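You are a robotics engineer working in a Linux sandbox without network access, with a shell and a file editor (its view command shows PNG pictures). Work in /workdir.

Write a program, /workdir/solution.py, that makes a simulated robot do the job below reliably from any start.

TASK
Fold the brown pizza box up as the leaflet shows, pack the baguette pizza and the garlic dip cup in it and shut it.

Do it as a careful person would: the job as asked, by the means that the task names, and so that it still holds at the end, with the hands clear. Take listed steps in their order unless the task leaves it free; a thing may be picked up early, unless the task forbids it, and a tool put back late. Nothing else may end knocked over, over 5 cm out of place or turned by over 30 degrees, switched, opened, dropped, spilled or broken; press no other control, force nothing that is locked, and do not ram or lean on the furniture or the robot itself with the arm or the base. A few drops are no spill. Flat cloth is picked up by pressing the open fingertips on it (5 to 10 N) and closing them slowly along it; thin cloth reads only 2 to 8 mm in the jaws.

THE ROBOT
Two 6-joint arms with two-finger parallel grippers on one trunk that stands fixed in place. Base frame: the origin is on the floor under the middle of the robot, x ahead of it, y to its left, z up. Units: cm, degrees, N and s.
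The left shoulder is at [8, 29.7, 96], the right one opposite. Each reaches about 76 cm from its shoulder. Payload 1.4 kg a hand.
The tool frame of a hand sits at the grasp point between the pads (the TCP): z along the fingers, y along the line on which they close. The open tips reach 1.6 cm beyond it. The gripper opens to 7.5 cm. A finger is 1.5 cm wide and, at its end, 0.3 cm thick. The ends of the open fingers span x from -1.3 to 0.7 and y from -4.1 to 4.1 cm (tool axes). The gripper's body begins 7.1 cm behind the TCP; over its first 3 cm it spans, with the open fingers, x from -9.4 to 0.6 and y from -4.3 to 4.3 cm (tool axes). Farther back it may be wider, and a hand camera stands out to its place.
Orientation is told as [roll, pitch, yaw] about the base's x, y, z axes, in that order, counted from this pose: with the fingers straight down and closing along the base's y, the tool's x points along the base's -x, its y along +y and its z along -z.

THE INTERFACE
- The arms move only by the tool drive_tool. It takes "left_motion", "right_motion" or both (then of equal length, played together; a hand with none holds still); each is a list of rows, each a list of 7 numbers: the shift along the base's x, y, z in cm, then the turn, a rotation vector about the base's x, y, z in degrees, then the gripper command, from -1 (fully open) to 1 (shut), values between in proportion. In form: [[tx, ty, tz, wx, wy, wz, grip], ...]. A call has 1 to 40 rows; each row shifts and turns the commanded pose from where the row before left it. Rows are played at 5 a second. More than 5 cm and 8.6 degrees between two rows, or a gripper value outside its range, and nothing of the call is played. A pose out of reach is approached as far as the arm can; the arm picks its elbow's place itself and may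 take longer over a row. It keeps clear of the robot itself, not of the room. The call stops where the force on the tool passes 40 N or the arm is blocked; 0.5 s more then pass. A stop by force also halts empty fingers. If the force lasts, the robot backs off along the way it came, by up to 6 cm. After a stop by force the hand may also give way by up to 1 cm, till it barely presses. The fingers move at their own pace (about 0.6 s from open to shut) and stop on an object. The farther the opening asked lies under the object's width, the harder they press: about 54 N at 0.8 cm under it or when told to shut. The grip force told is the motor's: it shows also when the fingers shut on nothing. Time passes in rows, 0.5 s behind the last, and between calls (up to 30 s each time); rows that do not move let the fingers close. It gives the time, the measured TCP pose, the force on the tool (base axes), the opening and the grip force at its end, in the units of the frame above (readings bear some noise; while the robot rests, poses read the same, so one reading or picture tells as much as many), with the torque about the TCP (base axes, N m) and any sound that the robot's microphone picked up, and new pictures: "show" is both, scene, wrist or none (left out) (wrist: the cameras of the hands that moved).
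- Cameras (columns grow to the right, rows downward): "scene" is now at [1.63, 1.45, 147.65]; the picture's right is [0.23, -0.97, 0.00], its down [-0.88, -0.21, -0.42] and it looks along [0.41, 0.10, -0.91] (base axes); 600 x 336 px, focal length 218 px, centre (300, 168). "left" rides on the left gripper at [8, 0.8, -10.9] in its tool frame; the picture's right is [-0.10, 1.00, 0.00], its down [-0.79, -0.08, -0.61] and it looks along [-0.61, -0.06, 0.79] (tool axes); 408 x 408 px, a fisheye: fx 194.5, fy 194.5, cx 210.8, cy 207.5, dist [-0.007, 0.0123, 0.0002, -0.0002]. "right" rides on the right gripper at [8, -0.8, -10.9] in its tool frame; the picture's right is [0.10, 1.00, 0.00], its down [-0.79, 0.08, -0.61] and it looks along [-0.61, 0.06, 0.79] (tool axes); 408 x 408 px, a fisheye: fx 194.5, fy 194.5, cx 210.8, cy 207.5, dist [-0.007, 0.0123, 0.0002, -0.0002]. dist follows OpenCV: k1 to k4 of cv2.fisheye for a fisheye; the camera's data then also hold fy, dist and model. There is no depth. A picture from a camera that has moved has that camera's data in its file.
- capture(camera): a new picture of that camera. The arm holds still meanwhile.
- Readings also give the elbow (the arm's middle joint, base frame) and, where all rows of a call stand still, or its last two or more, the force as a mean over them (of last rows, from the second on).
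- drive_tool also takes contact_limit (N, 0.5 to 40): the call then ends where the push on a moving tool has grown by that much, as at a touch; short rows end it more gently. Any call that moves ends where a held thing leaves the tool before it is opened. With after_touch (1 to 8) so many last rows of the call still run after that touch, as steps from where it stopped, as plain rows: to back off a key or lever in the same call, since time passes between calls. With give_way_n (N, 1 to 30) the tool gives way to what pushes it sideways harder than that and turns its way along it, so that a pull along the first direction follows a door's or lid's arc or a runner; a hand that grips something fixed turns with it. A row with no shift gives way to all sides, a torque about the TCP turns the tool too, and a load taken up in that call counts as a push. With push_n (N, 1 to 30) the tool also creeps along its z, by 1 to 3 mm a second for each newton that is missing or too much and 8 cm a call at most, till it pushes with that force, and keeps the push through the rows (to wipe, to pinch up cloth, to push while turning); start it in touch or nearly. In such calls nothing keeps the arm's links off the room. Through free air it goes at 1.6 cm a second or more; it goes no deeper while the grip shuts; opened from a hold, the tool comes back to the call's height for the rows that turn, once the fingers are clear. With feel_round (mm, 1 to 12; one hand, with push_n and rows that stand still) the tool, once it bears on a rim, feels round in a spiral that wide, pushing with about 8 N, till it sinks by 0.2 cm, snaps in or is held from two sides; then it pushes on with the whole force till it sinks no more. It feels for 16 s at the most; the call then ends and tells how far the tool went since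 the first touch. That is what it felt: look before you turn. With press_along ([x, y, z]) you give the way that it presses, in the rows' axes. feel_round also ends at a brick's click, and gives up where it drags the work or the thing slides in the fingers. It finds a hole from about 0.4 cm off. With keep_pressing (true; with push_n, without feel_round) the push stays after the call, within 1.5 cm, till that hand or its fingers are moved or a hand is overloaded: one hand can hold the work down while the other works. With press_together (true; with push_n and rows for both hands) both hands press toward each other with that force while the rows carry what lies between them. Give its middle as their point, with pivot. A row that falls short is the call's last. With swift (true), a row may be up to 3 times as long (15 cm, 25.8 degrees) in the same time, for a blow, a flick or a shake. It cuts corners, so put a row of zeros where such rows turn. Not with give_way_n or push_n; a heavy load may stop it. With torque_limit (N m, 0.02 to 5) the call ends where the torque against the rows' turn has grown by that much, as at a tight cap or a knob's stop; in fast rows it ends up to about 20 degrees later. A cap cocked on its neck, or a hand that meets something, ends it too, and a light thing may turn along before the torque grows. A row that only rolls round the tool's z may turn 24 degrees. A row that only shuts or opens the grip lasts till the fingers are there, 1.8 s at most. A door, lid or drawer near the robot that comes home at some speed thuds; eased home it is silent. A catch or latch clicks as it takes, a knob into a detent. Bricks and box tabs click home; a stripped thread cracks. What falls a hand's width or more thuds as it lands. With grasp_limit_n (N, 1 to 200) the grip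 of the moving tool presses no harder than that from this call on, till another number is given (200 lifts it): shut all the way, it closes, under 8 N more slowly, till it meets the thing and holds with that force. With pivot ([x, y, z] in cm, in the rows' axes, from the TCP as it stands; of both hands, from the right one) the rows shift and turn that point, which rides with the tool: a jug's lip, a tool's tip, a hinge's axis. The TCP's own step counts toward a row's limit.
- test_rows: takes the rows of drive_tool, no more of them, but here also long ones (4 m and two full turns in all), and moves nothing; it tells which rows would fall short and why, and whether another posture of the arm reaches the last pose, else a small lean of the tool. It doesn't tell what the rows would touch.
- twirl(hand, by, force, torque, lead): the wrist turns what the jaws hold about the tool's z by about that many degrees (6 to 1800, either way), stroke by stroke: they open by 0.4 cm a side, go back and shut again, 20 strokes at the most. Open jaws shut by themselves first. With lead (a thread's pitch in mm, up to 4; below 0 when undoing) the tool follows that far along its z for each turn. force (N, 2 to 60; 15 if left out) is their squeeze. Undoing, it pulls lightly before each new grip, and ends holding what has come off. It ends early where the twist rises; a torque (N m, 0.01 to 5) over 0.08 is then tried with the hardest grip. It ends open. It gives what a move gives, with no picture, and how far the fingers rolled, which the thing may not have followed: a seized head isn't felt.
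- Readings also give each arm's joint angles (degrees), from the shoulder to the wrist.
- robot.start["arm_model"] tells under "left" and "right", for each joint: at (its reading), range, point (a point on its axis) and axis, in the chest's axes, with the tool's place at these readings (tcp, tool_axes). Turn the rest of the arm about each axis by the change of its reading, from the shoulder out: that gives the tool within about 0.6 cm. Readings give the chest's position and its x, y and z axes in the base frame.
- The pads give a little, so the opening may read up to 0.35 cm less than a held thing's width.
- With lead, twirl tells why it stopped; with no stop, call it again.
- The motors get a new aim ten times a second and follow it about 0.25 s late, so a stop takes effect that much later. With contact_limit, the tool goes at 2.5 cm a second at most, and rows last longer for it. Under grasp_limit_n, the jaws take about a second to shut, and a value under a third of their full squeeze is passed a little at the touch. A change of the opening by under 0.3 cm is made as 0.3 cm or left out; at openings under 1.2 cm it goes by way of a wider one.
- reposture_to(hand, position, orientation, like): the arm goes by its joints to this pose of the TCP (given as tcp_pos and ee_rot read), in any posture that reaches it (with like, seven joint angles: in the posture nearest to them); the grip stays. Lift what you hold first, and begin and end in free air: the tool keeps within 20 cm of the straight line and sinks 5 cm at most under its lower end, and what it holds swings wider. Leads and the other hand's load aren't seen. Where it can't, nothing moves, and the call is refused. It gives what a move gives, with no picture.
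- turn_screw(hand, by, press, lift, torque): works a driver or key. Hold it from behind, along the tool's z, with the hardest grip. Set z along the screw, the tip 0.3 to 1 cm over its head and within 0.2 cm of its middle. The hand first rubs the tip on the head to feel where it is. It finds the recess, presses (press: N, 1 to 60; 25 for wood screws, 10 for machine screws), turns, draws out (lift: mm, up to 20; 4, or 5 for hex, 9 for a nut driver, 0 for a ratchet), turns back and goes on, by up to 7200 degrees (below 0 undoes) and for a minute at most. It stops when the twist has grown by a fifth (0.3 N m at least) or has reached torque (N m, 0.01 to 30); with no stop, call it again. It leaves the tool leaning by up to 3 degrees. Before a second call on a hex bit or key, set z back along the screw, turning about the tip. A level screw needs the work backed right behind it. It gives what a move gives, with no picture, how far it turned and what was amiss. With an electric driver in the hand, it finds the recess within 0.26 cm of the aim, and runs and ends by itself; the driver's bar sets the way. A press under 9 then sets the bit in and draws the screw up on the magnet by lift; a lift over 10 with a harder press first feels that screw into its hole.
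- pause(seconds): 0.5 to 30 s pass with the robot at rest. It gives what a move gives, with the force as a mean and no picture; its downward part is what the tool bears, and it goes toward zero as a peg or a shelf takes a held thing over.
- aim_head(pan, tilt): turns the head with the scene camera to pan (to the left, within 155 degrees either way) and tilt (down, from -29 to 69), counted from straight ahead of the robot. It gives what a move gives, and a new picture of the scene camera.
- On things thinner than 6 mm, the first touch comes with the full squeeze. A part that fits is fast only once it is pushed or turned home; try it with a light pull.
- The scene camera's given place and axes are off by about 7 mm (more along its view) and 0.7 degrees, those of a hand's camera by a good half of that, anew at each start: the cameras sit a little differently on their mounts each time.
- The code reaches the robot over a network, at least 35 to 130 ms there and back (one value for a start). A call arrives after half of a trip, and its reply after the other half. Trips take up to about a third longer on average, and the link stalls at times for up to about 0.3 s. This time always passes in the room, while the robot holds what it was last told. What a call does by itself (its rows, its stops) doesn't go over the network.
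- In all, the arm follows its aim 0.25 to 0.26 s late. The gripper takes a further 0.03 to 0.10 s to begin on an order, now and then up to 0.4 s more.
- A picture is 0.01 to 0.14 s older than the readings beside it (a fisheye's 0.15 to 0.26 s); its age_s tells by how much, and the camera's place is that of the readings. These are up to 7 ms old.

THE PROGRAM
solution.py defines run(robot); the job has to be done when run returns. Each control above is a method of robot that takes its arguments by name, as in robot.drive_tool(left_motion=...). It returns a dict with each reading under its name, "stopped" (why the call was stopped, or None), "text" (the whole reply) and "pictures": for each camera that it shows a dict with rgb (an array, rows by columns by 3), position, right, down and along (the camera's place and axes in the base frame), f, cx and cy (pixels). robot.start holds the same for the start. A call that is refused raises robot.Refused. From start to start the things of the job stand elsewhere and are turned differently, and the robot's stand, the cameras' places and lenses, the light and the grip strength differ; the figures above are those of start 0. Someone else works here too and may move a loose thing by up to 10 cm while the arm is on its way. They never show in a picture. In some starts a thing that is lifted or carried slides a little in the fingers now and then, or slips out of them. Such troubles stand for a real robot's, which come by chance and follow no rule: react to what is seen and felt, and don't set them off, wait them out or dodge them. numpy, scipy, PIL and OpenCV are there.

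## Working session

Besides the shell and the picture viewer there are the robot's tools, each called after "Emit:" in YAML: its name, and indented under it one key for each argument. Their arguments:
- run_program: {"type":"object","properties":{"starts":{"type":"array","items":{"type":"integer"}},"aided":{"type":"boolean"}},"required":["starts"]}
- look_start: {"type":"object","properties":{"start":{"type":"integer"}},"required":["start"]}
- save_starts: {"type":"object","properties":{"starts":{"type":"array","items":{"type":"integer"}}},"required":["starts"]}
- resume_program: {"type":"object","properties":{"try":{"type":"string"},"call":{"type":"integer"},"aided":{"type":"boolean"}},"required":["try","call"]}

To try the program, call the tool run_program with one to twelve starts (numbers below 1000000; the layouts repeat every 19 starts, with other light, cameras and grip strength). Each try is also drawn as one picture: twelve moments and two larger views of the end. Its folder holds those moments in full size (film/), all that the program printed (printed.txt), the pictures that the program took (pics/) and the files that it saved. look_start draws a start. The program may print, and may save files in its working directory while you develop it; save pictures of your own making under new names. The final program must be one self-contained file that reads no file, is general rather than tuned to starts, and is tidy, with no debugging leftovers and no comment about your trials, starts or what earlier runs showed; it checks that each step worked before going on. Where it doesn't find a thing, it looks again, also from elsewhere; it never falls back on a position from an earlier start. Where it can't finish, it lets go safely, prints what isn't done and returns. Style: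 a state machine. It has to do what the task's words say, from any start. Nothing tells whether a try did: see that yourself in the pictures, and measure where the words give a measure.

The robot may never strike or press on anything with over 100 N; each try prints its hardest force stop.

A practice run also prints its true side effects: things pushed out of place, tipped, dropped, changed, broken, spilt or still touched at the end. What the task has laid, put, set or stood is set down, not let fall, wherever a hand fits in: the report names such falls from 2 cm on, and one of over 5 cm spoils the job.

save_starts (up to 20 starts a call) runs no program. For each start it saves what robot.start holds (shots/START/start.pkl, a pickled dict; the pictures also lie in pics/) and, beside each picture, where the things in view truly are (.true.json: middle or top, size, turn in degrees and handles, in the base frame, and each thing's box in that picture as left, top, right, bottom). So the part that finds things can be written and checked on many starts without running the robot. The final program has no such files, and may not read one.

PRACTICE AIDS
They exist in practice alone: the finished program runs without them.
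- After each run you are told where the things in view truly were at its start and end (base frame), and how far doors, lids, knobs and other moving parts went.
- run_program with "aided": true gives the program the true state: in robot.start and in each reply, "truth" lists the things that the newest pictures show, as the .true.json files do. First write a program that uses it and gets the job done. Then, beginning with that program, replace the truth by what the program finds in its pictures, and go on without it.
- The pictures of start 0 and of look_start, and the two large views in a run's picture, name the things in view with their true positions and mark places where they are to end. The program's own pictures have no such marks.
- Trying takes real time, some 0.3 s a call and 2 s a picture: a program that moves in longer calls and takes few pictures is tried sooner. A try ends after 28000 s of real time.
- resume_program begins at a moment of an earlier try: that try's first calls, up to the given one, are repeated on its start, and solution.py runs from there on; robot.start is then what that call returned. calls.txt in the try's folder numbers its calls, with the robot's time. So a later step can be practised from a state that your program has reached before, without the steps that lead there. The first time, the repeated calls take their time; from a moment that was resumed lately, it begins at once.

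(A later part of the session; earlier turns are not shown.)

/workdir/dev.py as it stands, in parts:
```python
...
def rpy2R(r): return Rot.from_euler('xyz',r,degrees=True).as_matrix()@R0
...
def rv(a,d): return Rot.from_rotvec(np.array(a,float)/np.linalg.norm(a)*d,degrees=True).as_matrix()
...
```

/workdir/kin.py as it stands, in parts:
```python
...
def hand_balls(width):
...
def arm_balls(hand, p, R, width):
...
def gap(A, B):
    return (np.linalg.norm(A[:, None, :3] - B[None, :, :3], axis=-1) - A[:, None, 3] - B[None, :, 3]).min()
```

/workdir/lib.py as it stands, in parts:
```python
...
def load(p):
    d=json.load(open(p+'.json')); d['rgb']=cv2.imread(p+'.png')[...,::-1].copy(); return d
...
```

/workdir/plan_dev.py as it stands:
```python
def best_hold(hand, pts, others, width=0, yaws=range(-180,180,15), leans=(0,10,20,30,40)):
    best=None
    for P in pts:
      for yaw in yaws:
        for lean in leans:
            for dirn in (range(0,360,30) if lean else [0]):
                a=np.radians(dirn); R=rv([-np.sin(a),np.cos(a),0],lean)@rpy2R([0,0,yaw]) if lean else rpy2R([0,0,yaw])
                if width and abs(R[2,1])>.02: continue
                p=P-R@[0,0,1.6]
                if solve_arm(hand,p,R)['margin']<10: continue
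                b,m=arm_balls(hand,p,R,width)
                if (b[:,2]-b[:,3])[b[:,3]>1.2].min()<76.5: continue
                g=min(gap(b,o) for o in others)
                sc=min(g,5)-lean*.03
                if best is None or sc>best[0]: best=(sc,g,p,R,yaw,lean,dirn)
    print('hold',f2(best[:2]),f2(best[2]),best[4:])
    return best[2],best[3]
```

```bash
cd /workdir && ls && cat dev.py && cat mk.sh
```

```text
ba.py
crop.py
dev.py
e1.py
e10.py
e11.py
e12.py
e13.py
e2.py
e3.py
e4.py
e5.py
e6.py
e7.py
e8.py
e9.py
fit0.py
kin.py
lib.py
mk.sh
model.py
pics
plan_dev.py
runs
sheet.py
shots
show.py
solution.py
start0
t.py
view
vis_dev.py
import numpy as np, cv2, time, pickle
from scipy.spatial.transform import Rotation as Rot
R0=np.diag([-1.,1,-1])
def rpy2R(r): return Rot.from_euler('xyz',r,degrees=True).as_matrix()@R0
def R2rpy(R): return Rot.from_matrix(R@R0.T).as_euler('xyz',degrees=True)
def rv(a,d): return Rot.from_rotvec(np.array(a,float)/np.linalg.norm(a)*d,degrees=True).as_matrix()
f2=lambda a,n=2: ' '.join(f'{x:.{n}f}' for x in np.ravel(a))
class D:
    def __init__(s,robot):
        s.robot=robot; s.r=robot.start; s.log=[]; s.n=0
        s.cmd={h:[np.array(s.r[h+'_tcp_pos']),rpy2R(s.r[h+'_ee_rot']),1-2*s.r[h+'_gripper_width']/7.5] for h in('left','right')}
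        for h in s.cmd: s.cmd[h][2]=float(np.clip(s.cmd[h][2],-1,1))
        s.T={}; s.truth(s.r)
    def truth(s,r):
        t=r.get('truth') or []
        if isinstance(t,dict): t=t['things']
        s.seen={a['name'].replace('brown pizza box ',''):a for a in t}; s.T.update(s.seen)
    def rows(s,h,way,v=3,w=7):
        out=[]
        for p,R,g in way:
            c=s.cmd[h]; p=c[0] if p is None else np.array(p,float); R=c[1] if R is None else R; g=c[2] if g is None else g
            d=p-c[0]; a=Rot.from_matrix(R@c[1].T).as_rotvec(degrees=True)
            n=int(max(np.linalg.norm(d)/v,np.linalg.norm(a)/w)-1e-6)+1
            out+=[[*(d/n),*(a/n),g]]*n; s.cmd[h]=[p,R,g]
        return out
    def play(s,rows,show=None,tag='',**k):
        n=max(len(x) for x in rows.values())
        for h in rows: rows[h]=rows[h]+[[0]*6+[s.cmd[h][2]]]*(n-len(rows[h]))
        for i in range(0,n,40):
            a={h+'_motion':[[float(y) for y in x] for x in rows[h][i:i+40]] for h in rows}
            if show and i+40>=n: a['show']=show
            s.r=r=s.robot.drive_tool(**a,**k); s.n+=1
            if r['stopped']: break
        s.report(rows,tag,show)
        for h in rows:
            if r['stopped'] or h+' hand out of reach' in r['text']: s.cmd[h][:2]=np.array(r[h+'_tcp_pos']),rpy2R(r[h+'_ee_rot'])
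        return r
    def report(s,hs,tag,show):
        r=s.r; s.log.append({k:v for k,v in r.items() if k!='pictures'}|{'cmd':{h:list(c) for h,c in s.cmd.items()},'n':s.n})
        o=f'#{s.n} {tag}'
        for h in hs:
            e=np.array(r[h+'_tcp_pos'])-s.cmd[h][0]; a=Rot.from_matrix(rpy2R(r[h+'_ee_rot'])@s.cmd[h][1].T).as_rotvec(degrees=True)
            o+=f" {h[0]} e {f2(e,1)} a {f2(a,0)} F {f2(r[h+'_force'],0)} w {r[h+'_gripper_width']:.2f} g {r[h+'_grasp_force']:.0f}"
        for l in r['text'].split('\n'):
            if not l.startswith(('t:','left_','right_','chest','head','left joints','right joints','stops so')): o+=' | '+l[:150]
        if show:
            s.truth(r); o+=' | '+', '.join(f"{n} {a['now']:.0f}" for n,a in s.seen.items() if abs(a.get('now',0))>1.5)
            b=s.seen.get('brown pizza box')
            if b: o+=f" box {f2(b['centre'][:2],1)} {b['yaw']:.0f}"
        print(o)
    def go(s,h,p=None,R=None,g=None,v=3,w=7,wait=0,**k):
        rows=s.rows(h,[(p,R,g)],v,w); rows+=[[0]*6+[s.cmd[h][2]]]*wait
        return s.play({h:rows},**k)
    def path(s,h,way,v=3,w=7,**k): return s.play({h:s.rows(h,way,v,w)},**k)
    def box(s):
        b=s.T['brown pizza box']; Rb=rv([0,0,1],b['yaw']); c=np.array([*b['centre'][:2],74.])
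        return (lambda u,v,z: c+Rb@[u,v,z]),Rb
    def save(s): pickle.dump(s.log,open('log.pkl','wb'))

def G(w): return float(np.clip(1-2*w/7.5,-1,1))
#!/bin/bash
cat dev.py kin.py plan_dev.py model.py vis_dev.py $1 > solution.py
```

```bash
cd /workdir && cat kin.py plan_dev.py model.py vis_dev.py
```

```text
SHOULDER = {'left': np.array([6., 30., 96.]), 'right': np.array([6., -30., 96.])}
UPPER, FORE, FORE_BEND, WRIST, HAND_LEN, HAND_OFF = 26.4, 25.22, 13.76, 7.4, 16.62, 4.41
UP = np.array([0., 0., 1.])

def solve_arm(hand, p, R):
    """Joint places and the least margin to a joint's limit (degrees; below 0: out of reach)."""
    W = p - R @ [HAND_OFF, 0, HAND_LEN]
    az = np.arctan2(*(W - SHOULDER[hand])[[1, 0]])
    e = np.array([np.cos(az), np.sin(az), 0]); n = np.array([-e[1], e[0], 0])
    side = R[:, 2] @ n
    d = R[:, 2] - side * n; d /= np.linalg.norm(d) + 1e-9
    k = np.cross(d, n)
    S = SHOULDER[hand] + 2 * e
    J = W - WRIST * d
    r, h = (J - S) @ e, J[2] - S[2]
    L = np.hypot(r, h)
    bend = np.arccos(np.clip((L * L - UPPER ** 2 - FORE ** 2) / (2 * UPPER * FORE), -1, 1))
    q2 = np.arctan2(r, h) - np.arctan2(FORE * np.sin(bend), UPPER + FORE * np.cos(bend))
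    q4 = np.degrees(bend) + FORE_BEND
    q5 = 180 - np.degrees(np.arctan2(d @ e, -d[2]) + q2) - q4
    q6 = np.degrees(np.arcsin(np.clip(side, -1, 1)))
    q7 = np.degrees(np.arctan2(R[:, 1] @ k, -R[:, 0] @ k))
    margin = min(6 * (UPPER + FORE - L), 88 - abs(q5), 88 - abs(q6), 118 - abs(q7), 175 - q4)
    E = S + UPPER * (np.sin(q2) * e + np.cos(q2) * UP)
    a = q2 + np.radians(q4) - np.pi / 2
    K = E + 6 * (np.sin(a) * e + np.cos(a) * UP)
    return dict(S=S, E=E, K=K, J=J, W=W, n=n, k=k, margin=margin, q=np.array([np.degrees(az), np.degrees(q2), q4, q5, q6, q7]), L=L)

def hand_balls(width):
    b = [(x, y, -7.8, 1.3) for x in (-8.2, -5.7, -3.1, -.5) for y in (-3.2, -1.1, 1.1, 3.2)]
    b += [(-4.4, 0, z, 3.2) for z in (-10.5, -13, -15.5)]
    b += [(x, 0, -12, .9) for x in (0, 1.5, 3, 4.5, 6)] + [(8.6, 0, -11.8, 2.2)]
    for s in (-1, 1):
        b += [(x, s * (width / 2 + y), z, r) for x, y, z, r in
              ((-.7, 1.1, -5.8, 1.4), (-3, 1.1, -5.8, 1.4), (-5.3, 1.1, -5.8, 1.4), (-7.8, 1.1, -6.2, 1.5), (-.4, .8, -3.4, 1), (-2.2, .8, -3.4, 1), (-4, .7, -3.6, .9),
               (-.2, .5, -1.6, .7), (-1.4, .5, -1.6, .7), (-2.5, .5, -1.9, .6), (0, .3, -.2, .5), (-1.2, .3, -.2, .5))]
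    return np.array(b)

def arm_balls(hand, p, R, width):
    a = solve_arm(hand, p, R)
    hb = hand_balls(width)
    out = [np.c_[p + hb[:, :3] @ R.T, hb[:, 3]]]
    t = np.linspace(0, 1, 6)[:, None]
    out.append(np.c_[a['S'] + t * (a['E'] - a['S']), 4.5 + 1.5 * t])
    out.append(np.c_[a['K'] + t * (a['J'] - a['K']), 5.2 - 1.4 * t])
    out.append([[*(a['J'] + 1.5 * a['n']), 4], [*(a['J'] - 1.5 * a['n']), 4], [*(a['W'] + 3.5 * a['k']), 3.8], [*(a['W'] + 8 * a['k']), 4.2], [*a['W'], 3.6]])
    return np.vstack(out), a['margin']

def gap(A, B):
    return (np.linalg.norm(A[:, None, :3] - B[None, :, :3], axis=-1) - A[:, None, 3] - B[None, :, 3]).min()
def best_hold(hand, pts, others, width=0, yaws=range(-180,180,15), leans=(0,10,20,30,40)):
    best=None
    for P in pts:
      for yaw in yaws:
        for lean in leans:
            for dirn in (range(0,360,30) if lean else [0]):
                a=np.radians(dirn); R=rv([-np.sin(a),np.cos(a),0],lean)@rpy2R([0,0,yaw]) if lean else rpy2R([0,0,yaw])
                if width and abs(R[2,1])>.02: continue
                p=P-R@[0,0,1.6]
                if solve_arm(hand,p,R)['margin']<10: continue
                b,m=arm_balls(hand,p,R,width)
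                if (b[:,2]-b[:,3])[b[:,3]>1.2].min()<76.5: continue
                g=min(gap(b,o) for o in others)
                sc=min(g,5)-lean*.03
                if best is None or sc>best[0]: best=(sc,g,p,R,yaw,lean,dirn)
    print('hold',f2(best[:2]),f2(best[2]),best[4:])
    return best[2],best[3]
THICK = .3

def _mirror(points):
    return [(-u, v) for u, v in points[::-1]]

def _both(points):
    return points + _mirror(points)

def _panels():
    """name: (parent, point on the crease, axis of the fold, outline in the flat blank)."""
    P = {'base': (None, None, None, _both([(9.05, -9.55), (9.05, 9.55)])),
         'front': ('base', (0, -9.55), (-1, 0), _both([(9.05, -13.87), (9.05, -9.55)])),
         'top': ('front', (0, -13.87), (-1, 0), _both([(8.7, -14.55), (8.7, -13.87)])),
         'inner': ('top', (0, -14.55), (-1, 0), _both([(3.3, -18.53), (3.6, -18.83), (6.4, -18.83), (6.7, -18.53), (8.4, -18.53), (8.7, -14.55)])),
         'back': ('base', (0, 9.55), (1, 0), _both([(9.05, 9.55), (9.05, 13.87)])),
         'lid': ('back', (0, 13.87), (1, 0), _both([(8.58, 13.87), (8.58, 32.0)])),
         'flap': ('lid', (0, 32.0), (1, 0), _both([(7.95, 32.0), (6.85, 35.35)]))}
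    for s, tag in ((1, '+'), (-1, '-')):
        m = (lambda q: q) if s > 0 else _mirror
        P['side' + tag] = ('base', (9.05 * s, 0), (0, -s), m([(9.05, -9.22), (13.35, -9.22), (13.35, 9.22), (9.05, 9.22)]))
        P['fear' + tag] = ('side' + tag, (0, -9.22), (-1, 0), m([(9.33, -14.67), (12.1, -14.67), (13.08, -12.7), (13.08, -9.22), (9.33, -9.22)]))
        P['bear' + tag] = ('side' + tag, (0, 9.22), (1, 0), m([(9.33, 9.22), (13.08, 9.22), (13.08, 12.2), (12.1, 14.09), (9.33, 14.09)]))
        P['wing' + tag] = ('lid', (8.58 * s, 0), (0, -s), m([(8.58, 14.4), (9.8, 15.05), (10.8, 16.2), (11.93, 18.25), (11.93, 29.85), (8.58, 31.2)]))
    return P

PANELS = _panels()

def panel_frames(angles):
    """For each panel the 4x4 move from the flat blank to its folded place, in the box's frame."""
    F = {}
    for name, (parent, at, axis, _) in PANELS.items():
        T = np.eye(4)
        if parent:
            c = np.array([*at, THICK / 2])
            T[:3, :3] = Rot.from_rotvec(np.array([*axis, 0.]) * np.radians(angles.get(name, 0.))).as_matrix()
            T[:3, 3] = c - T[:3, :3] @ c
            T = F[parent] @ T
        F[name] = T
    return F
from scipy.optimize import least_squares
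from scipy.ndimage import map_coordinates
def camT(d):
    T=np.eye(4); M=np.array([d['right'],d['down'],d['along']]).T
    U,_,V=np.linalg.svd(M); T[:3,:3]=U@V; T[:3,3]=d['position']; return T
def proj(d,T,P):
    Q=(np.asarray(P,float)-T[:3,3])@T[:3,:3]
    if 'dist' in d:
        r=np.hypot(Q[...,0],Q[...,1])+1e-9; th=np.arctan2(r,Q[...,2]); k=d['dist']; t2=th*th
        s=th*(1+t2*(k[0]+t2*(k[1]+t2*(k[2]+t2*k[3]))))/r
    else: s=1/np.maximum(Q[...,2],1e-3)
    return np.stack([d['cx']+d['f']*Q[...,0]*s,d['cy']+d.get('fy',d['f'])*Q[...,1]*s],-1)
def pose(x,y,z,yaw):
    T=np.eye(4);T[:3,:3]=Rot.from_euler('z',yaw,degrees=True).as_matrix();T[:3,3]=x,y,z;return T
def samples():
    P=[];N=[]
    polys=[np.array(p[3],np.float32) for p in PANELS.values()]
    for poly in polys:
        for a,b in zip(poly,np.roll(poly,-1,0)):
            L=np.linalg.norm(b-a)
            if L<1: continue
            t=(b-a)/L;n=np.array([t[1],-t[0]])
            for s in np.arange(.4,L-.3,.5):
                q=a+t*s
                if all(cv2.pointPolygonTest(o,tuple(map(float,q+n*k)),False)<0 for o in polys for k in(.1,.5,.9)): P.append([*q,.3]);N.append([*n,0])
    return np.array(P),np.array(N)
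SP,SN=samples()
def warm(d):
    f=cv2.GaussianBlur(d['rgb'].astype(np.float32),(0,0),.6)+6
    return np.log(f[...,0]/f[...,2]),f.mean(-1)
def moved(T,x):
    M=np.eye(4);M[:3,:3]=Rot.from_rotvec(x[:3]).as_matrix();M[:3,3]=x[3:];return T@M
def fitflat(d,T,reach=(12,8,5,3,3)):
    c,l=warm(d); white=np.percentile(l,80)
    for rr in reach:
        P=SP.copy(); facing=((T[:3,3]-P)*SN).sum(1)>0; P[facing,2]=.15
        q=proj(d,T,P); tq=proj(d,T,P+.1*np.cross([0,0,1],SN))-q; n=np.c_[tq[:,1],-tq[:,0]]; n/=np.linalg.norm(n,axis=1)[:,None]
        n*=np.sign(((proj(d,T,P+.1*SN)-q)*n).sum(1))[:,None]
        s=np.arange(-rr-3,rr+3.01,.25); X=q[:,None]+n[:,None]*s[:,None]
        C=map_coordinates(c,[X[...,1],X[...,0]],order=1,cval=np.nan);L=map_coordinates(l,[X[...,1],X[...,0]],order=1,cval=0)
        g=(C[:,8:-16]-C[:,16:-8])+.5*(C[:,:-24]-C[:,24:]); g[~np.isfinite(g)]=0
        g[(L[:,:-24]<.4*white)|(L[:,24:]<.4*white)]=0
        k=g.argmax(1); gm=g.max(1); w=np.clip(g-.7*gm[:,None],0,None)*(abs(np.arange(g.shape[1])-k[:,None])<8); off=(w*s[12:-12]).sum(1)/(w.sum(1)+1e-9)
        ok=(gm>.3)&(k>0)&(k<g.shape[1]-1)
        tgt=q+n*off[:,None]
        r=least_squares(lambda x:((proj(d,moved(T,x),P[ok])-tgt[ok])*n[ok]).sum(1),np.zeros(6),loss='cauchy',f_scale=rr/5,x_scale=[.01]*3+[.3]*3)
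        T=moved(T,r.x)
    return T,ok.sum(),np.median(abs(r.fun))
def diff(T0,T):
    return np.round(T[:3,3]-T0[:3,3],2),np.round(Rot.from_matrix(T[:3,:3]@T0[:3,:3].T).as_rotvec(degrees=True),1)

def handT(r,h):
    H=np.eye(4);H[:3,:3]=rpy2R(r[h+'_ee_rot']);H[:3,3]=r[h+'_tcp_pos'];return H
def locate(d,h):
    pic=d.r['pictures'][h]; b=d.T['brown pizza box']; Bw=pose(*b['centre'][:2],74,b['yaw'])
    T0=np.linalg.inv(Bw)@camT(pic); T,n,e=fitflat(pic,T0,(20,14,8,5,3,3)); print('fit',n,round(e,2),*diff(T0,T))
    Bh=camT(pic)@np.linalg.inv(T)
    return (lambda u,v,z: (Bh@[u,v,z,1])[:3]),Bh[:3,:3]
```

```bash
cd /workdir && cat e13.py e8.py; cat sheet.py crop.py lib.py; ls runs; ls start0/pics
```

```text
def run(robot):
    d=D(robot); F={h:d.box() for h in ('left','right')}
    def P(h,u,z,t,w,g=None,s=-1):
        B,Rb=F[h]; k=1 if h=='left' else -1
        R=Rb@rv([0,1,0],-s*t)@rv([1,0,0],-20*k)@rpy2R([0,0,-90*k]); y=np.sign((Rb.T@R)[0,1])
        return B(s*u,8*k,z)-R@[.4,-s*y*w/2,1.6],R,G(w) if g is None else g
    def both(a,b,v=3,w=7,wait=0,**k):
        return d.play({'left':d.rows('left',[P('left',*a)],v,w)+[[0]*6+[d.cmd['left'][2]]]*wait,'right':d.rows('right',[P('right',*b)],v,w)},**k)
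    print(gap(*[arm_balls(h,*P(h,7,0,0,7)[:2],7)[0] for h in F]))
    d.go('left',*P('left',7,4,0,7),wait=3,show='wrist'); F['left']=locate(d,'left')
    d.go('right',*P('right',7,4,0,7),wait=3,show='wrist'); F['right']=locate(d,'right')
    both((7.2,1.5,-3.5,7),(6.8,1.5,-3.5,7.4),wait=3,show='wrist')
    for h in F: F[h]=locate(d,h)
    both((7.2,-2.5,-3.5,7),(6.8,-2.5,-3.5,7.4),v=.5)
    d.go('left',*P('left',7.4,-2.5,-3,5.8,1),wait=4,grasp_limit_n=10)
    w=d.r['left_gripper_width']
    d.go('left',*P('left',13-w,-2.5,3.5,w,1),w=3,show='wrist')
    d.go('right',*P('right',7,-2.5,-3,6.2,1),wait=4,grasp_limit_n=10,show='wrist')
    for t in (4,9,14,20,26):
        a,b=d.r['left_gripper_width'],d.r['right_gripper_width']
        both((13-a,-2.5,t+4,a,1),(13-b,-2.5,t-3,b,1),w=3,show='wrist',tag=f'T {t}')
    d.play({h:[[0]*6+[-1]] for h in F},grasp_limit_n=200)
    both((7,5,0,7),(7,5,0,7),wait=2,show='wrist')
    d.save()
def G(w): return float(np.clip(1-2*w/7.5,-1,1))
def run(robot):
    d=D(robot); B,Rb=d.box(); h='left'
    d.go('right',[25,-30,95],rpy2R([0,0,0]),-1)
    def P(a,z,t,w,U=-10.7,g=None):
        R=Rb@rv([1,0,0],-t)@rpy2R([0,0,0])
        return B(U,-a,z)-R@[0,w/2,1.6],R,G(w) if g is None else g
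    def info(): print('   grip',d.r['left_grasp_force'],d.r['left_ft_torque'])
    def ear(): return d.T['left front ear']['now']
    d.go(h,*P(7.6,3,0,7.5),wait=3,show='wrist')
    for var in 'BA':
        B,Rb=locate(d,h)
        d.go(h,*P(8.4,1.5,-2.5,6.8),wait=3,show='wrist')
        B,Rb=locate(d,h)
        d.go(h,*P(8.4,-2.,-2.5,6.8),v=.5)
        d.go(h,*P(8.6,-2,-2,6.1)); info()
        if var=='B':
            d.go(h,*P(8.8,-2,-1,5.6),show='wrist'); info(); g=None
        else:
            g=1; d.go(h,*P(8.6,-2,-1,6.1,g=1),show='wrist',grasp_limit_n=5); info()
        for t in (8,18,30,45):
            d.go(h,*P(8.8,-1.5,t,5.6,g=g),v=2,w=4,show='wrist',tag=f'T {var} {t}'); info()
        d.go(h,None,g=-1,show='wrist',tag='FREE')
        if ear()>4: break
        d.go(h,*P(7.6,3,0,7.5),wait=3,show='wrist')
    else:
        d.save(); return
    d.go(h,*P(7.8,-.5,0,7.5),wait=1,show='wrist')
    for t,w in ((0,2.),(20,2.),(35,2.),(50,2.)):
        d.go(h,*P(7.8,-.5,0,w),wait=1)
        d.go(h,*P(7.8,-.5,t,w),wait=1,show='wrist',tag=f'FOLD {t}')
        d.go(h,*P(7.8,-.5,0,6),wait=1,show='wrist',tag='FREE')
    robot.pause(seconds=20); d.n+=1
    d.go(h,*P(7.6,8,0,6),wait=3,show='wrist')
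    d.save()
import sys,glob,cv2,numpy as np,os
# sheet.py run cols scale pattern...   (run: number or 'last')
run=sorted(glob.glob('runs/*'))[-1] if sys.argv[1]=='last' else glob.glob(f'runs/{int(sys.argv[1]):03d}_*')[0]
cols=int(sys.argv[2]); s=float(sys.argv[3]); fs=[]
for p in sys.argv[4:]:
    if ':' in p:
        cam,a,b,*st=p.split(':'); g=[f for f in sorted(glob.glob(f'{run}/pics/*{cam}.png')) if int(a)<=int(os.path.basename(f).split('_')[0])<=int(b)]
        fs+=g[::int(st[0]) if st else 1]
    else: fs+=sorted(glob.glob(f'{run}/{p}'))
ims=[]
for f in fs:
    im=cv2.imread(f)
    if im.shape[:2]==(408,408): im=cv2.rotate(im,cv2.ROTATE_180)[70:]
    g=np.percentile(im,95); im=np.clip(im*(215/max(g,1)),0,255).astype(np.uint8)
    im=cv2.resize(im,None,fx=s,fy=s,interpolation=cv2.INTER_CUBIC); cv2.putText(im,os.path.basename(f)[:-4],(4,16),0,.55,(0,255,255),2); ims.append(im)
H=max(i.shape[0] for i in ims);W=max(i.shape[1] for i in ims)
ims=[np.pad(i,((0,H-i.shape[0]),(0,W-i.shape[1]),(0,0))) for i in ims]
while len(ims)%cols: ims.append(ims[0]*0)
cv2.imwrite('view/a.png',np.vstack([np.hstack(ims[i:i+cols]) for i in range(0,len(ims),cols)])); print(run,len(fs))
import sys,glob,cv2,numpy as np,os
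# crop.py cam first last cols scale [x0 y0 x1 y1]  (last run; picture turned 180)
run=sorted(glob.glob('runs/*'))[-1]; cam=sys.argv[1]; a,b,cols=map(int,sys.argv[2:5]); s=float(sys.argv[5]); c=list(map(int,sys.argv[6:10])) or [100,160,310,290]
ims=[]
for f in sorted(glob.glob(f'{run}/pics/*{cam}.png'))[a:b]:
    im=cv2.imread(f)
    if cam!='scene': im=cv2.rotate(im,cv2.ROTATE_180)
    im=im[c[1]:c[3],c[0]:c[2]]; im=np.clip(im*(225/np.percentile(im,98)),0,255).astype(np.uint8)
    im=cv2.resize(im,None,fx=s,fy=s,interpolation=cv2.INTER_CUBIC); cv2.putText(im,os.path.basename(f)[:3],(4,16),0,.55,(0,255,255),2); ims.append(im)
while len(ims)%cols: ims.append(ims[0]*0)
cv2.imwrite('view/a.png',np.vstack([np.hstack(ims[i:i+cols]) for i in range(0,len(ims),cols)]))
import numpy as np, cv2, time, json, pickle
from scipy.spatial.transform import Rotation as Rot
R0=np.diag([-1.,1,-1])
def rpy2R(r): return Rot.from_euler('xyz',r,degrees=True).as_matrix()@R0
def R2rpy(R): return Rot.from_matrix(R@R0.T).as_euler('xyz',degrees=True)
def load(p):
    d=json.load(open(p+'.json')); d['rgb']=cv2.imread(p+'.png')[...,::-1].copy(); return d
def camT(d):
    T=np.eye(4); M=np.array([d['right'],d['down'],d['along']]).T
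    U,_,V=np.linalg.svd(M); T[:3,:3]=U@V; T[:3,3]=d['position']; return T
def proj(d,T,P):
    Q=(np.asarray(P,float)-T[:3,3])@T[:3,:3]
    if 'dist' in d:
        r=np.hypot(Q[...,0],Q[...,1])+1e-9; th=np.arctan2(r,Q[...,2]); k=d['dist']; t2=th*th
        s=th*(1+t2*(k[0]+t2*(k[1]+t2*(k[2]+t2*k[3]))))/r
    else: s=1/np.maximum(Q[...,2],1e-3)
    return np.stack([d['cx']+d['f']*Q[...,0]*s,d['cy']+d.get('fy',d['f'])*Q[...,1]*s],-1)
def pose(x,y,z,yaw):
    T=np.eye(4);T[:3,:3]=Rot.from_euler('z',yaw,degrees=True).as_matrix();T[:3,3]=x,y,z;return T
def rect(d,T,ur,vr,s,z=0.):
    u=np.arange(ur[1],ur[0],-1/s);v=np.arange(vr[1],vr[0],-1/s)
    V,U=np.meshgrid(v,u);P=np.stack([U,V,U*0+z],-1)
    q=proj(d,T,P).astype(np.float32)
    return cv2.remap(d['rgb'],q[...,0],q[...,1],cv2.INTER_CUBIC)
002_start0
003_start9
004_start9
005_start9
006_start9
007_start9
008_start9
009_start9
010_start9
011_start9
012_start9
013_start9
014_start9
015_start9
016_start9
017_start9
018_start9
019_start9
020_start9
000_left.json
000_left.png
000_right.json
000_right.png
000_scene.json
000_scene.png
```

View /workdir/start0/pics/000_scene.png

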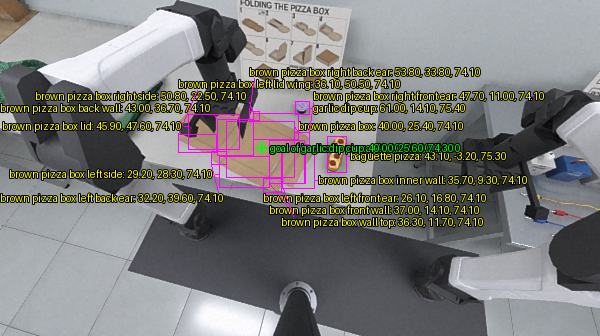

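```bash
cd /workdir && ls runs/020_start9 runs/020_start9/film; cat runs/020_start9/printed.txt; nproc; free -g; ls view shots/9 shots/9/pics
```

```text
runs/020_start9:
calls.txt
film
film.png
log.pkl
pics
printed.txt
solution.py

runs/020_start9/film:
00_0s.png
01_0s.png
02_8s.png
03_8s.png
04_15s.png
05_15s.png
06_20s.png
07_20s.png
08_25s.png
09_25s.png
10_25s.png
11_25s.png
2.924555254991528
#1  l e -0.0 0.1 -0.0 a 0 -0 0 F -1 -0 1 w 7.00 g 0 |  box 43.5 11.6 -3
fit 138 0.23 [0.74 0.47 0.58] [2.3 5.2 1.2]
#2  r e 0.1 -0.2 0.2 a -0 -0 -0 F -0 -0 1 w 7.00 g 0 |  box 43.5 11.6 -3
fit 174 0.22 [ 0.45 -0.38  0.35] [-2.3  2.  -2.6]
#3  l e 0.1 0.2 0.1 a 0 -0 0 F -1 0 2 w 7.00 g 0 r e -0.1 0.0 0.2 a 0 -0 -0 F -0 1 -0 w 7.39 g 0 |  box 43.5 11.6 -3
fit 131 0.2 [0.68 0.71 0.42] [2.  5.5 1.5]
fit 150 0.19 [ 0.39 -0.36  0.25] [-2.2  2.  -2.4]
#4  l e -0.5 0.7 3.5 a 1 2 3 F -0 1 2 w 7.00 g 0 r e -0.4 -0.2 3.5 a 0 1 -0 F 1 0 1 w 7.39 g 0 | stopped in row 8 (left hand): the force on the tool passed its limit at 45 N (the readings are from after the stop); the commanded pose is now the mea
#5  l e -1.0 0.8 3.5 a 1 2 2 F -1 1 1 w 6.60 g 0 | stopped in row 3 (left hand): the force on the tool passed its limit at 53 N (the readings are from after the stop); the commanded pose is now the mea
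#6  l e 0.5 0.6 2.6 a 2 0 2 F -4 5 31 w 3.19 g 0 |  box 43.5 11.5 -3
#7  r e -0.1 0.3 3.0 a 0 0 0 F -4 -5 18 w 5.48 g 6 |  box 43.5 11.5 -3
#8 T 4 l e 4.4 0.2 3.1 a 0 -8 2 F 0 6 28 w 0.00 g 5 r e -0.0 0.3 2.9 a 0 -1 -0 F -6 -5 16 w 5.24 g 9 | left side 3 box 43.5 11.5 -3
#9 T 9 l e 4.5 0.2 3.0 a 1 -9 1 F 1 5 26 w 0.00 g 5 r e 0.1 0.3 2.9 a 1 -1 -0 F -4 -4 12 w 5.21 g 8 | left side 9 box 43.5 11.5 -3
#10 T 14 l e 4.4 0.2 2.8 a 1 -8 1 F 2 5 23 w 0.00 g 3 r e 0.7 0.4 2.7 a 1 -1 -1 F -3 -4 11 w 3.37 g 0 |  box 43.5 11.5 -3
#11 T 20 l e 4.4 0.3 2.7 a 1 -8 1 F 4 5 22 w 0.00 g 1 r e 2.1 0.6 2.7 a 2 -4 -2 F -0 -3 7 w 1.80 g 0 |  box 43.5 11.5 -3
#12 T 26 l e 4.2 0.3 2.5 a 1 -8 1 F 5 4 18 w 0.00 g 0 r e 3.0 0.8 2.6 a 2 -5 -2 F 1 -3 8 w 0.07 g 0 |  box 43.4 11.4 -3
#13  l e 1.3 0.4 3.9 a 2 -1 2 F 2 3 24 w 7.39 g 0 r e 0.1 0.8 3.9 a 2 2 -1 F -1 -3 14 w 7.39 g 0
#14  l e 0.3 -0.3 -0.6 a -0 -0 -0 F 1 -1 -1 w 7.00 g 0 r e 0.2 0.5 0.2 a 1 -0 0 F 0 0 0 w 7.00 g 0 |  box 43.4 11.4 -3
2
               total        used        free      shared  buff/cache   available
Mem:               3           0           3           0           0           3
Swap:              0           0           0
shots/9:
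pics
start.pkl

shots/9/pics:
000_left.json
000_left.png
000_left.true.json
000_right.json
000_right.png
000_right.true.json
000_scene.json
000_scene.png
000_scene.true.json

view:
a.png
all1.png
all2.png
b.png
```

```bash
cd /workdir && cat > t.py <<'E'
exec(open('dev.py').read()+open('kin.py').read())
def sp(h,c,yaw,s,u,v,z,al,be,w,flip,which):
    # s side (+1 far); al outward lean; be lean toward +v; flip: camera toward -v(+1)/+v(-1)
    Rb=rv([0,0,1],yaw)
    R=Rb@rv([0,1,0],s*al)@rv([1,0,0],-be)@rpy2R([0,0,90*flip]); y=np.sign((Rb.T@R)[0,1])
    return np.array([*c,74])+Rb@[s*u,v,z]-R@[0,which*s*y*w/2,1.6],R
def ok(h,p,R,w):
    b,m=arm_balls(h,p,R,w); n=len(hand_balls(w))
    hb=np.vstack([b[:n],b[-5:]])
    plat=np.hypot(np.maximum(hb[:,0]-16.5,0),np.maximum(hb[:,2]-89,0))-hb[:,3]
    tab=(b[:,2]-b[:,3])[b[:,3]>.8].min()-74
    return b,m,plat.min(),tab
for c,yaw in (((43.5,11.6),-3),((40,0),0),((38,0),0),((38,10),0),((38,10),-20),((38,10),20)):
  for s in (-1,1):
    res=[]
    for H,L,k in (('left','right',1),('right','left',-1)):
        for fh in(1,-1):
         for bh in (0,15,30):
          A,m,pl,tb=ok(H,*sp(H,c,yaw,s,7.5,8*k,0,-3,bh*k,6,fh,-1),6)
          if m<5 or pl<0: continue
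          for al in (20,30,40,50):
           for be in (0,15,30,40):
            for fl in (1,-1):
             B,m2,pl2,tb2=ok(L,*sp(L,c,yaw,s,13,-7*k,0,al,-be*k,7.5,fl,1),7.5)
             if m2<5 or pl2<1 or tb2<.3: continue
             g=gap(A,B)
             if g>2: res.append((al,round(g,1),H,fh,bh,be,fl,round(m),round(m2),round(pl2,1),round(tb2,1)))
    res.sort(reverse=True); print(c,yaw,s,len(res),[tuple(x if isinstance(x,str) else float(x) for x in r) for r in res[:2]])
E
python3 t.py; python3 - <<'E'
import json
for i in range(19):
    t=json.load(open(f'/workdir/shots/{i}/pics/000_scene.true.json')); t=t['things'] if isinstance(t,dict) else t
    d={a['name']:a for a in t}
    print(i,*[(n[:8],[round(x) for x in d[n]['centre'][:2]],round(d[n].get('yaw',0))) for n in d if n in('brown pizza box','baguette pizza','garlic dip cup')])
E
```

```text
(43.5, 11.6) -3 -1 59 [(40.0, 8.5, 'left', 1.0, 30.0, 30.0, 1.0, 38.0, 44.0, 1.2, 2.0), (40.0, 6.7, 'left', -1.0, 30.0, 30.0, 1.0, 35.0, 44.0, 1.2, 2.0)]
(43.5, 11.6) -3 1 0 []
(40, 0) 0 -1 24 [(30.0, 8.9, 'right', 1.0, 30.0, 40.0, -1.0, 41.0, 13.0, 1.9, 2.1), (30.0, 8.9, 'left', -1.0, 30.0, 40.0, 1.0, 41.0, 13.0, 1.9, 2.1)]
(40, 0) 0 1 20 [(20.0, 10.1, 'right', -1.0, 30.0, 30.0, 1.0, 15.0, 15.0, 27.9, 0.8), (20.0, 10.1, 'left', 1.0, 30.0, 30.0, -1.0, 15.0, 15.0, 27.9, 0.8)]
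(38, 0) 0 -1 10 [(20.0, 8.8, 'right', 1.0, 30.0, 40.0, -1.0, 37.0, 16.0, 2.2, 2.6), (20.0, 8.8, 'left', -1.0, 30.0, 40.0, 1.0, 37.0, 16.0, 2.2, 2.6)]
(38, 0) 0 1 38 [(20.0, 10.1, 'right', -1.0, 30.0, 30.0, 1.0, 14.0, 14.0, 25.9, 0.8), (20.0, 10.1, 'left', 1.0, 30.0, 30.0, -1.0, 14.0, 14.0, 25.9, 0.8)]
(38, 10) 0 -1 21 [(20.0, 9.9, 'left', 1.0, 30.0, 40.0, 1.0, 29.0, 34.0, 2.2, 2.6), (20.0, 8.9, 'right', 1.0, 30.0, 30.0, 1.0, 53.0, 11.0, 3.7, 0.8)]
(38, 10) 0 1 13 [(20.0, 9.9, 'left', 1.0, 30.0, 40.0, 1.0, 29.0, 6.0, 27.1, 2.6), (20.0, 8.9, 'right', 1.0, 30.0, 30.0, 1.0, 40.0, 19.0, 25.9, 0.8)]
(38, 10) -20 -1 19 [(40.0, 6.1, 'right', 1.0, 30.0, 15.0, 1.0, 53.0, 9.0, 1.4, 1.7), (40.0, 4.8, 'right', 1.0, 15.0, 15.0, 1.0, 65.0, 9.0, 1.4, 1.7)]
(38, 10) -20 1 33 [(50.0, 11.2, 'left', 1.0, 30.0, 40.0, 1.0, 26.0, 7.0, 25.1, 1.0), (50.0, 8.6, 'left', -1.0, 30.0, 40.0, 1.0, 20.0, 7.0, 25.1, 1.0)]
(38, 10) 20 -1 30 [(40.0, 8.6, 'left', -1.0, 30.0, 40.0, 1.0, 19.0, 22.0, 1.3, 1.6), (40.0, 6.7, 'left', -1.0, 30.0, 30.0, 1.0, 19.0, 24.0, 1.9, 2.0)]
(38, 10) 20 1 0 []
0 ('brown pi', [40, 25], -15) ('baguette', [43, -3], -5) ('garlic d', [61, 14], 53)
1 ('brown pi', [48, 16], -8) ('baguette', [40, -15], 47) ('garlic d', [67, -15], 3)
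2 ('brown pi', [39, 22], 15) ('baguette', [30, -2], -38) ('garlic d', [57, -11], -122)
3 ('brown pi', [36, 6], -15) ('baguette', [29, -16], -175) ('garlic d', [61, -15], -156)
4 ('brown pi', [43, 32], 9) ('baguette', [41, -1], 18) ('garlic d', [59, 0], -167)
5 ('brown pi', [47, 13], -17) ('baguette', [44, -8], 144) ('garlic d', [64, -5], 177)
6 ('brown pi', [42, 22], 25) ('baguette', [37, -10], 50) ('garlic d', [60, -10], -176)
7 ('brown pi', [41, 20], 25) ('baguette', [39, -3], 3) ('garlic d', [39, -15], -1)
8 ('brown pi', [39, -6], 11) ('baguette', [56, -26], 13) ('garlic d', [61, -9], 71)
9 ('brown pi', [44, 12], -3) ('baguette', [38, -13], -17) ('garlic d', [60, -11], 27)
10 ('brown pi', [34, 11], -26) ('baguette', [28, -18], -13) ('garlic d', [45, -22], 39)
11 ('brown pi', [39, 12], -16) ('baguette', [41, -14], 107) ('garlic d', [65, 0], -2)
12 ('brown pi', [49, 17], -16) ('baguette', [47, -7], -160) ('garlic d', [65, 2], 54)
13 ('brown pi', [44, 12], 3) ('baguette', [40, -16], 109) ('garlic d', [62, -10], 32)
14 ('brown pi', [42, 8], 5) ('baguette', [43, -19], 151) ('garlic d', [60, -14], -13)
15 ('brown pi', [38, 21], 2) ('baguette', [29, -8], -141) ('garlic d', [46, -5], -157)
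16 ('brown pi', [45, 22], 18) ('baguette', [49, -10], 20) ('garlic d', [52, -1], 179)
17 ('brown pi', [42, 21], 12) ('baguette', [34, -10], 177) ('garlic d', [60, -11], -24)
18 ('brown pi', [52, 13], 23) ('baguette', [61, -16], -153) ('garlic d', [42, -15], -89)
```

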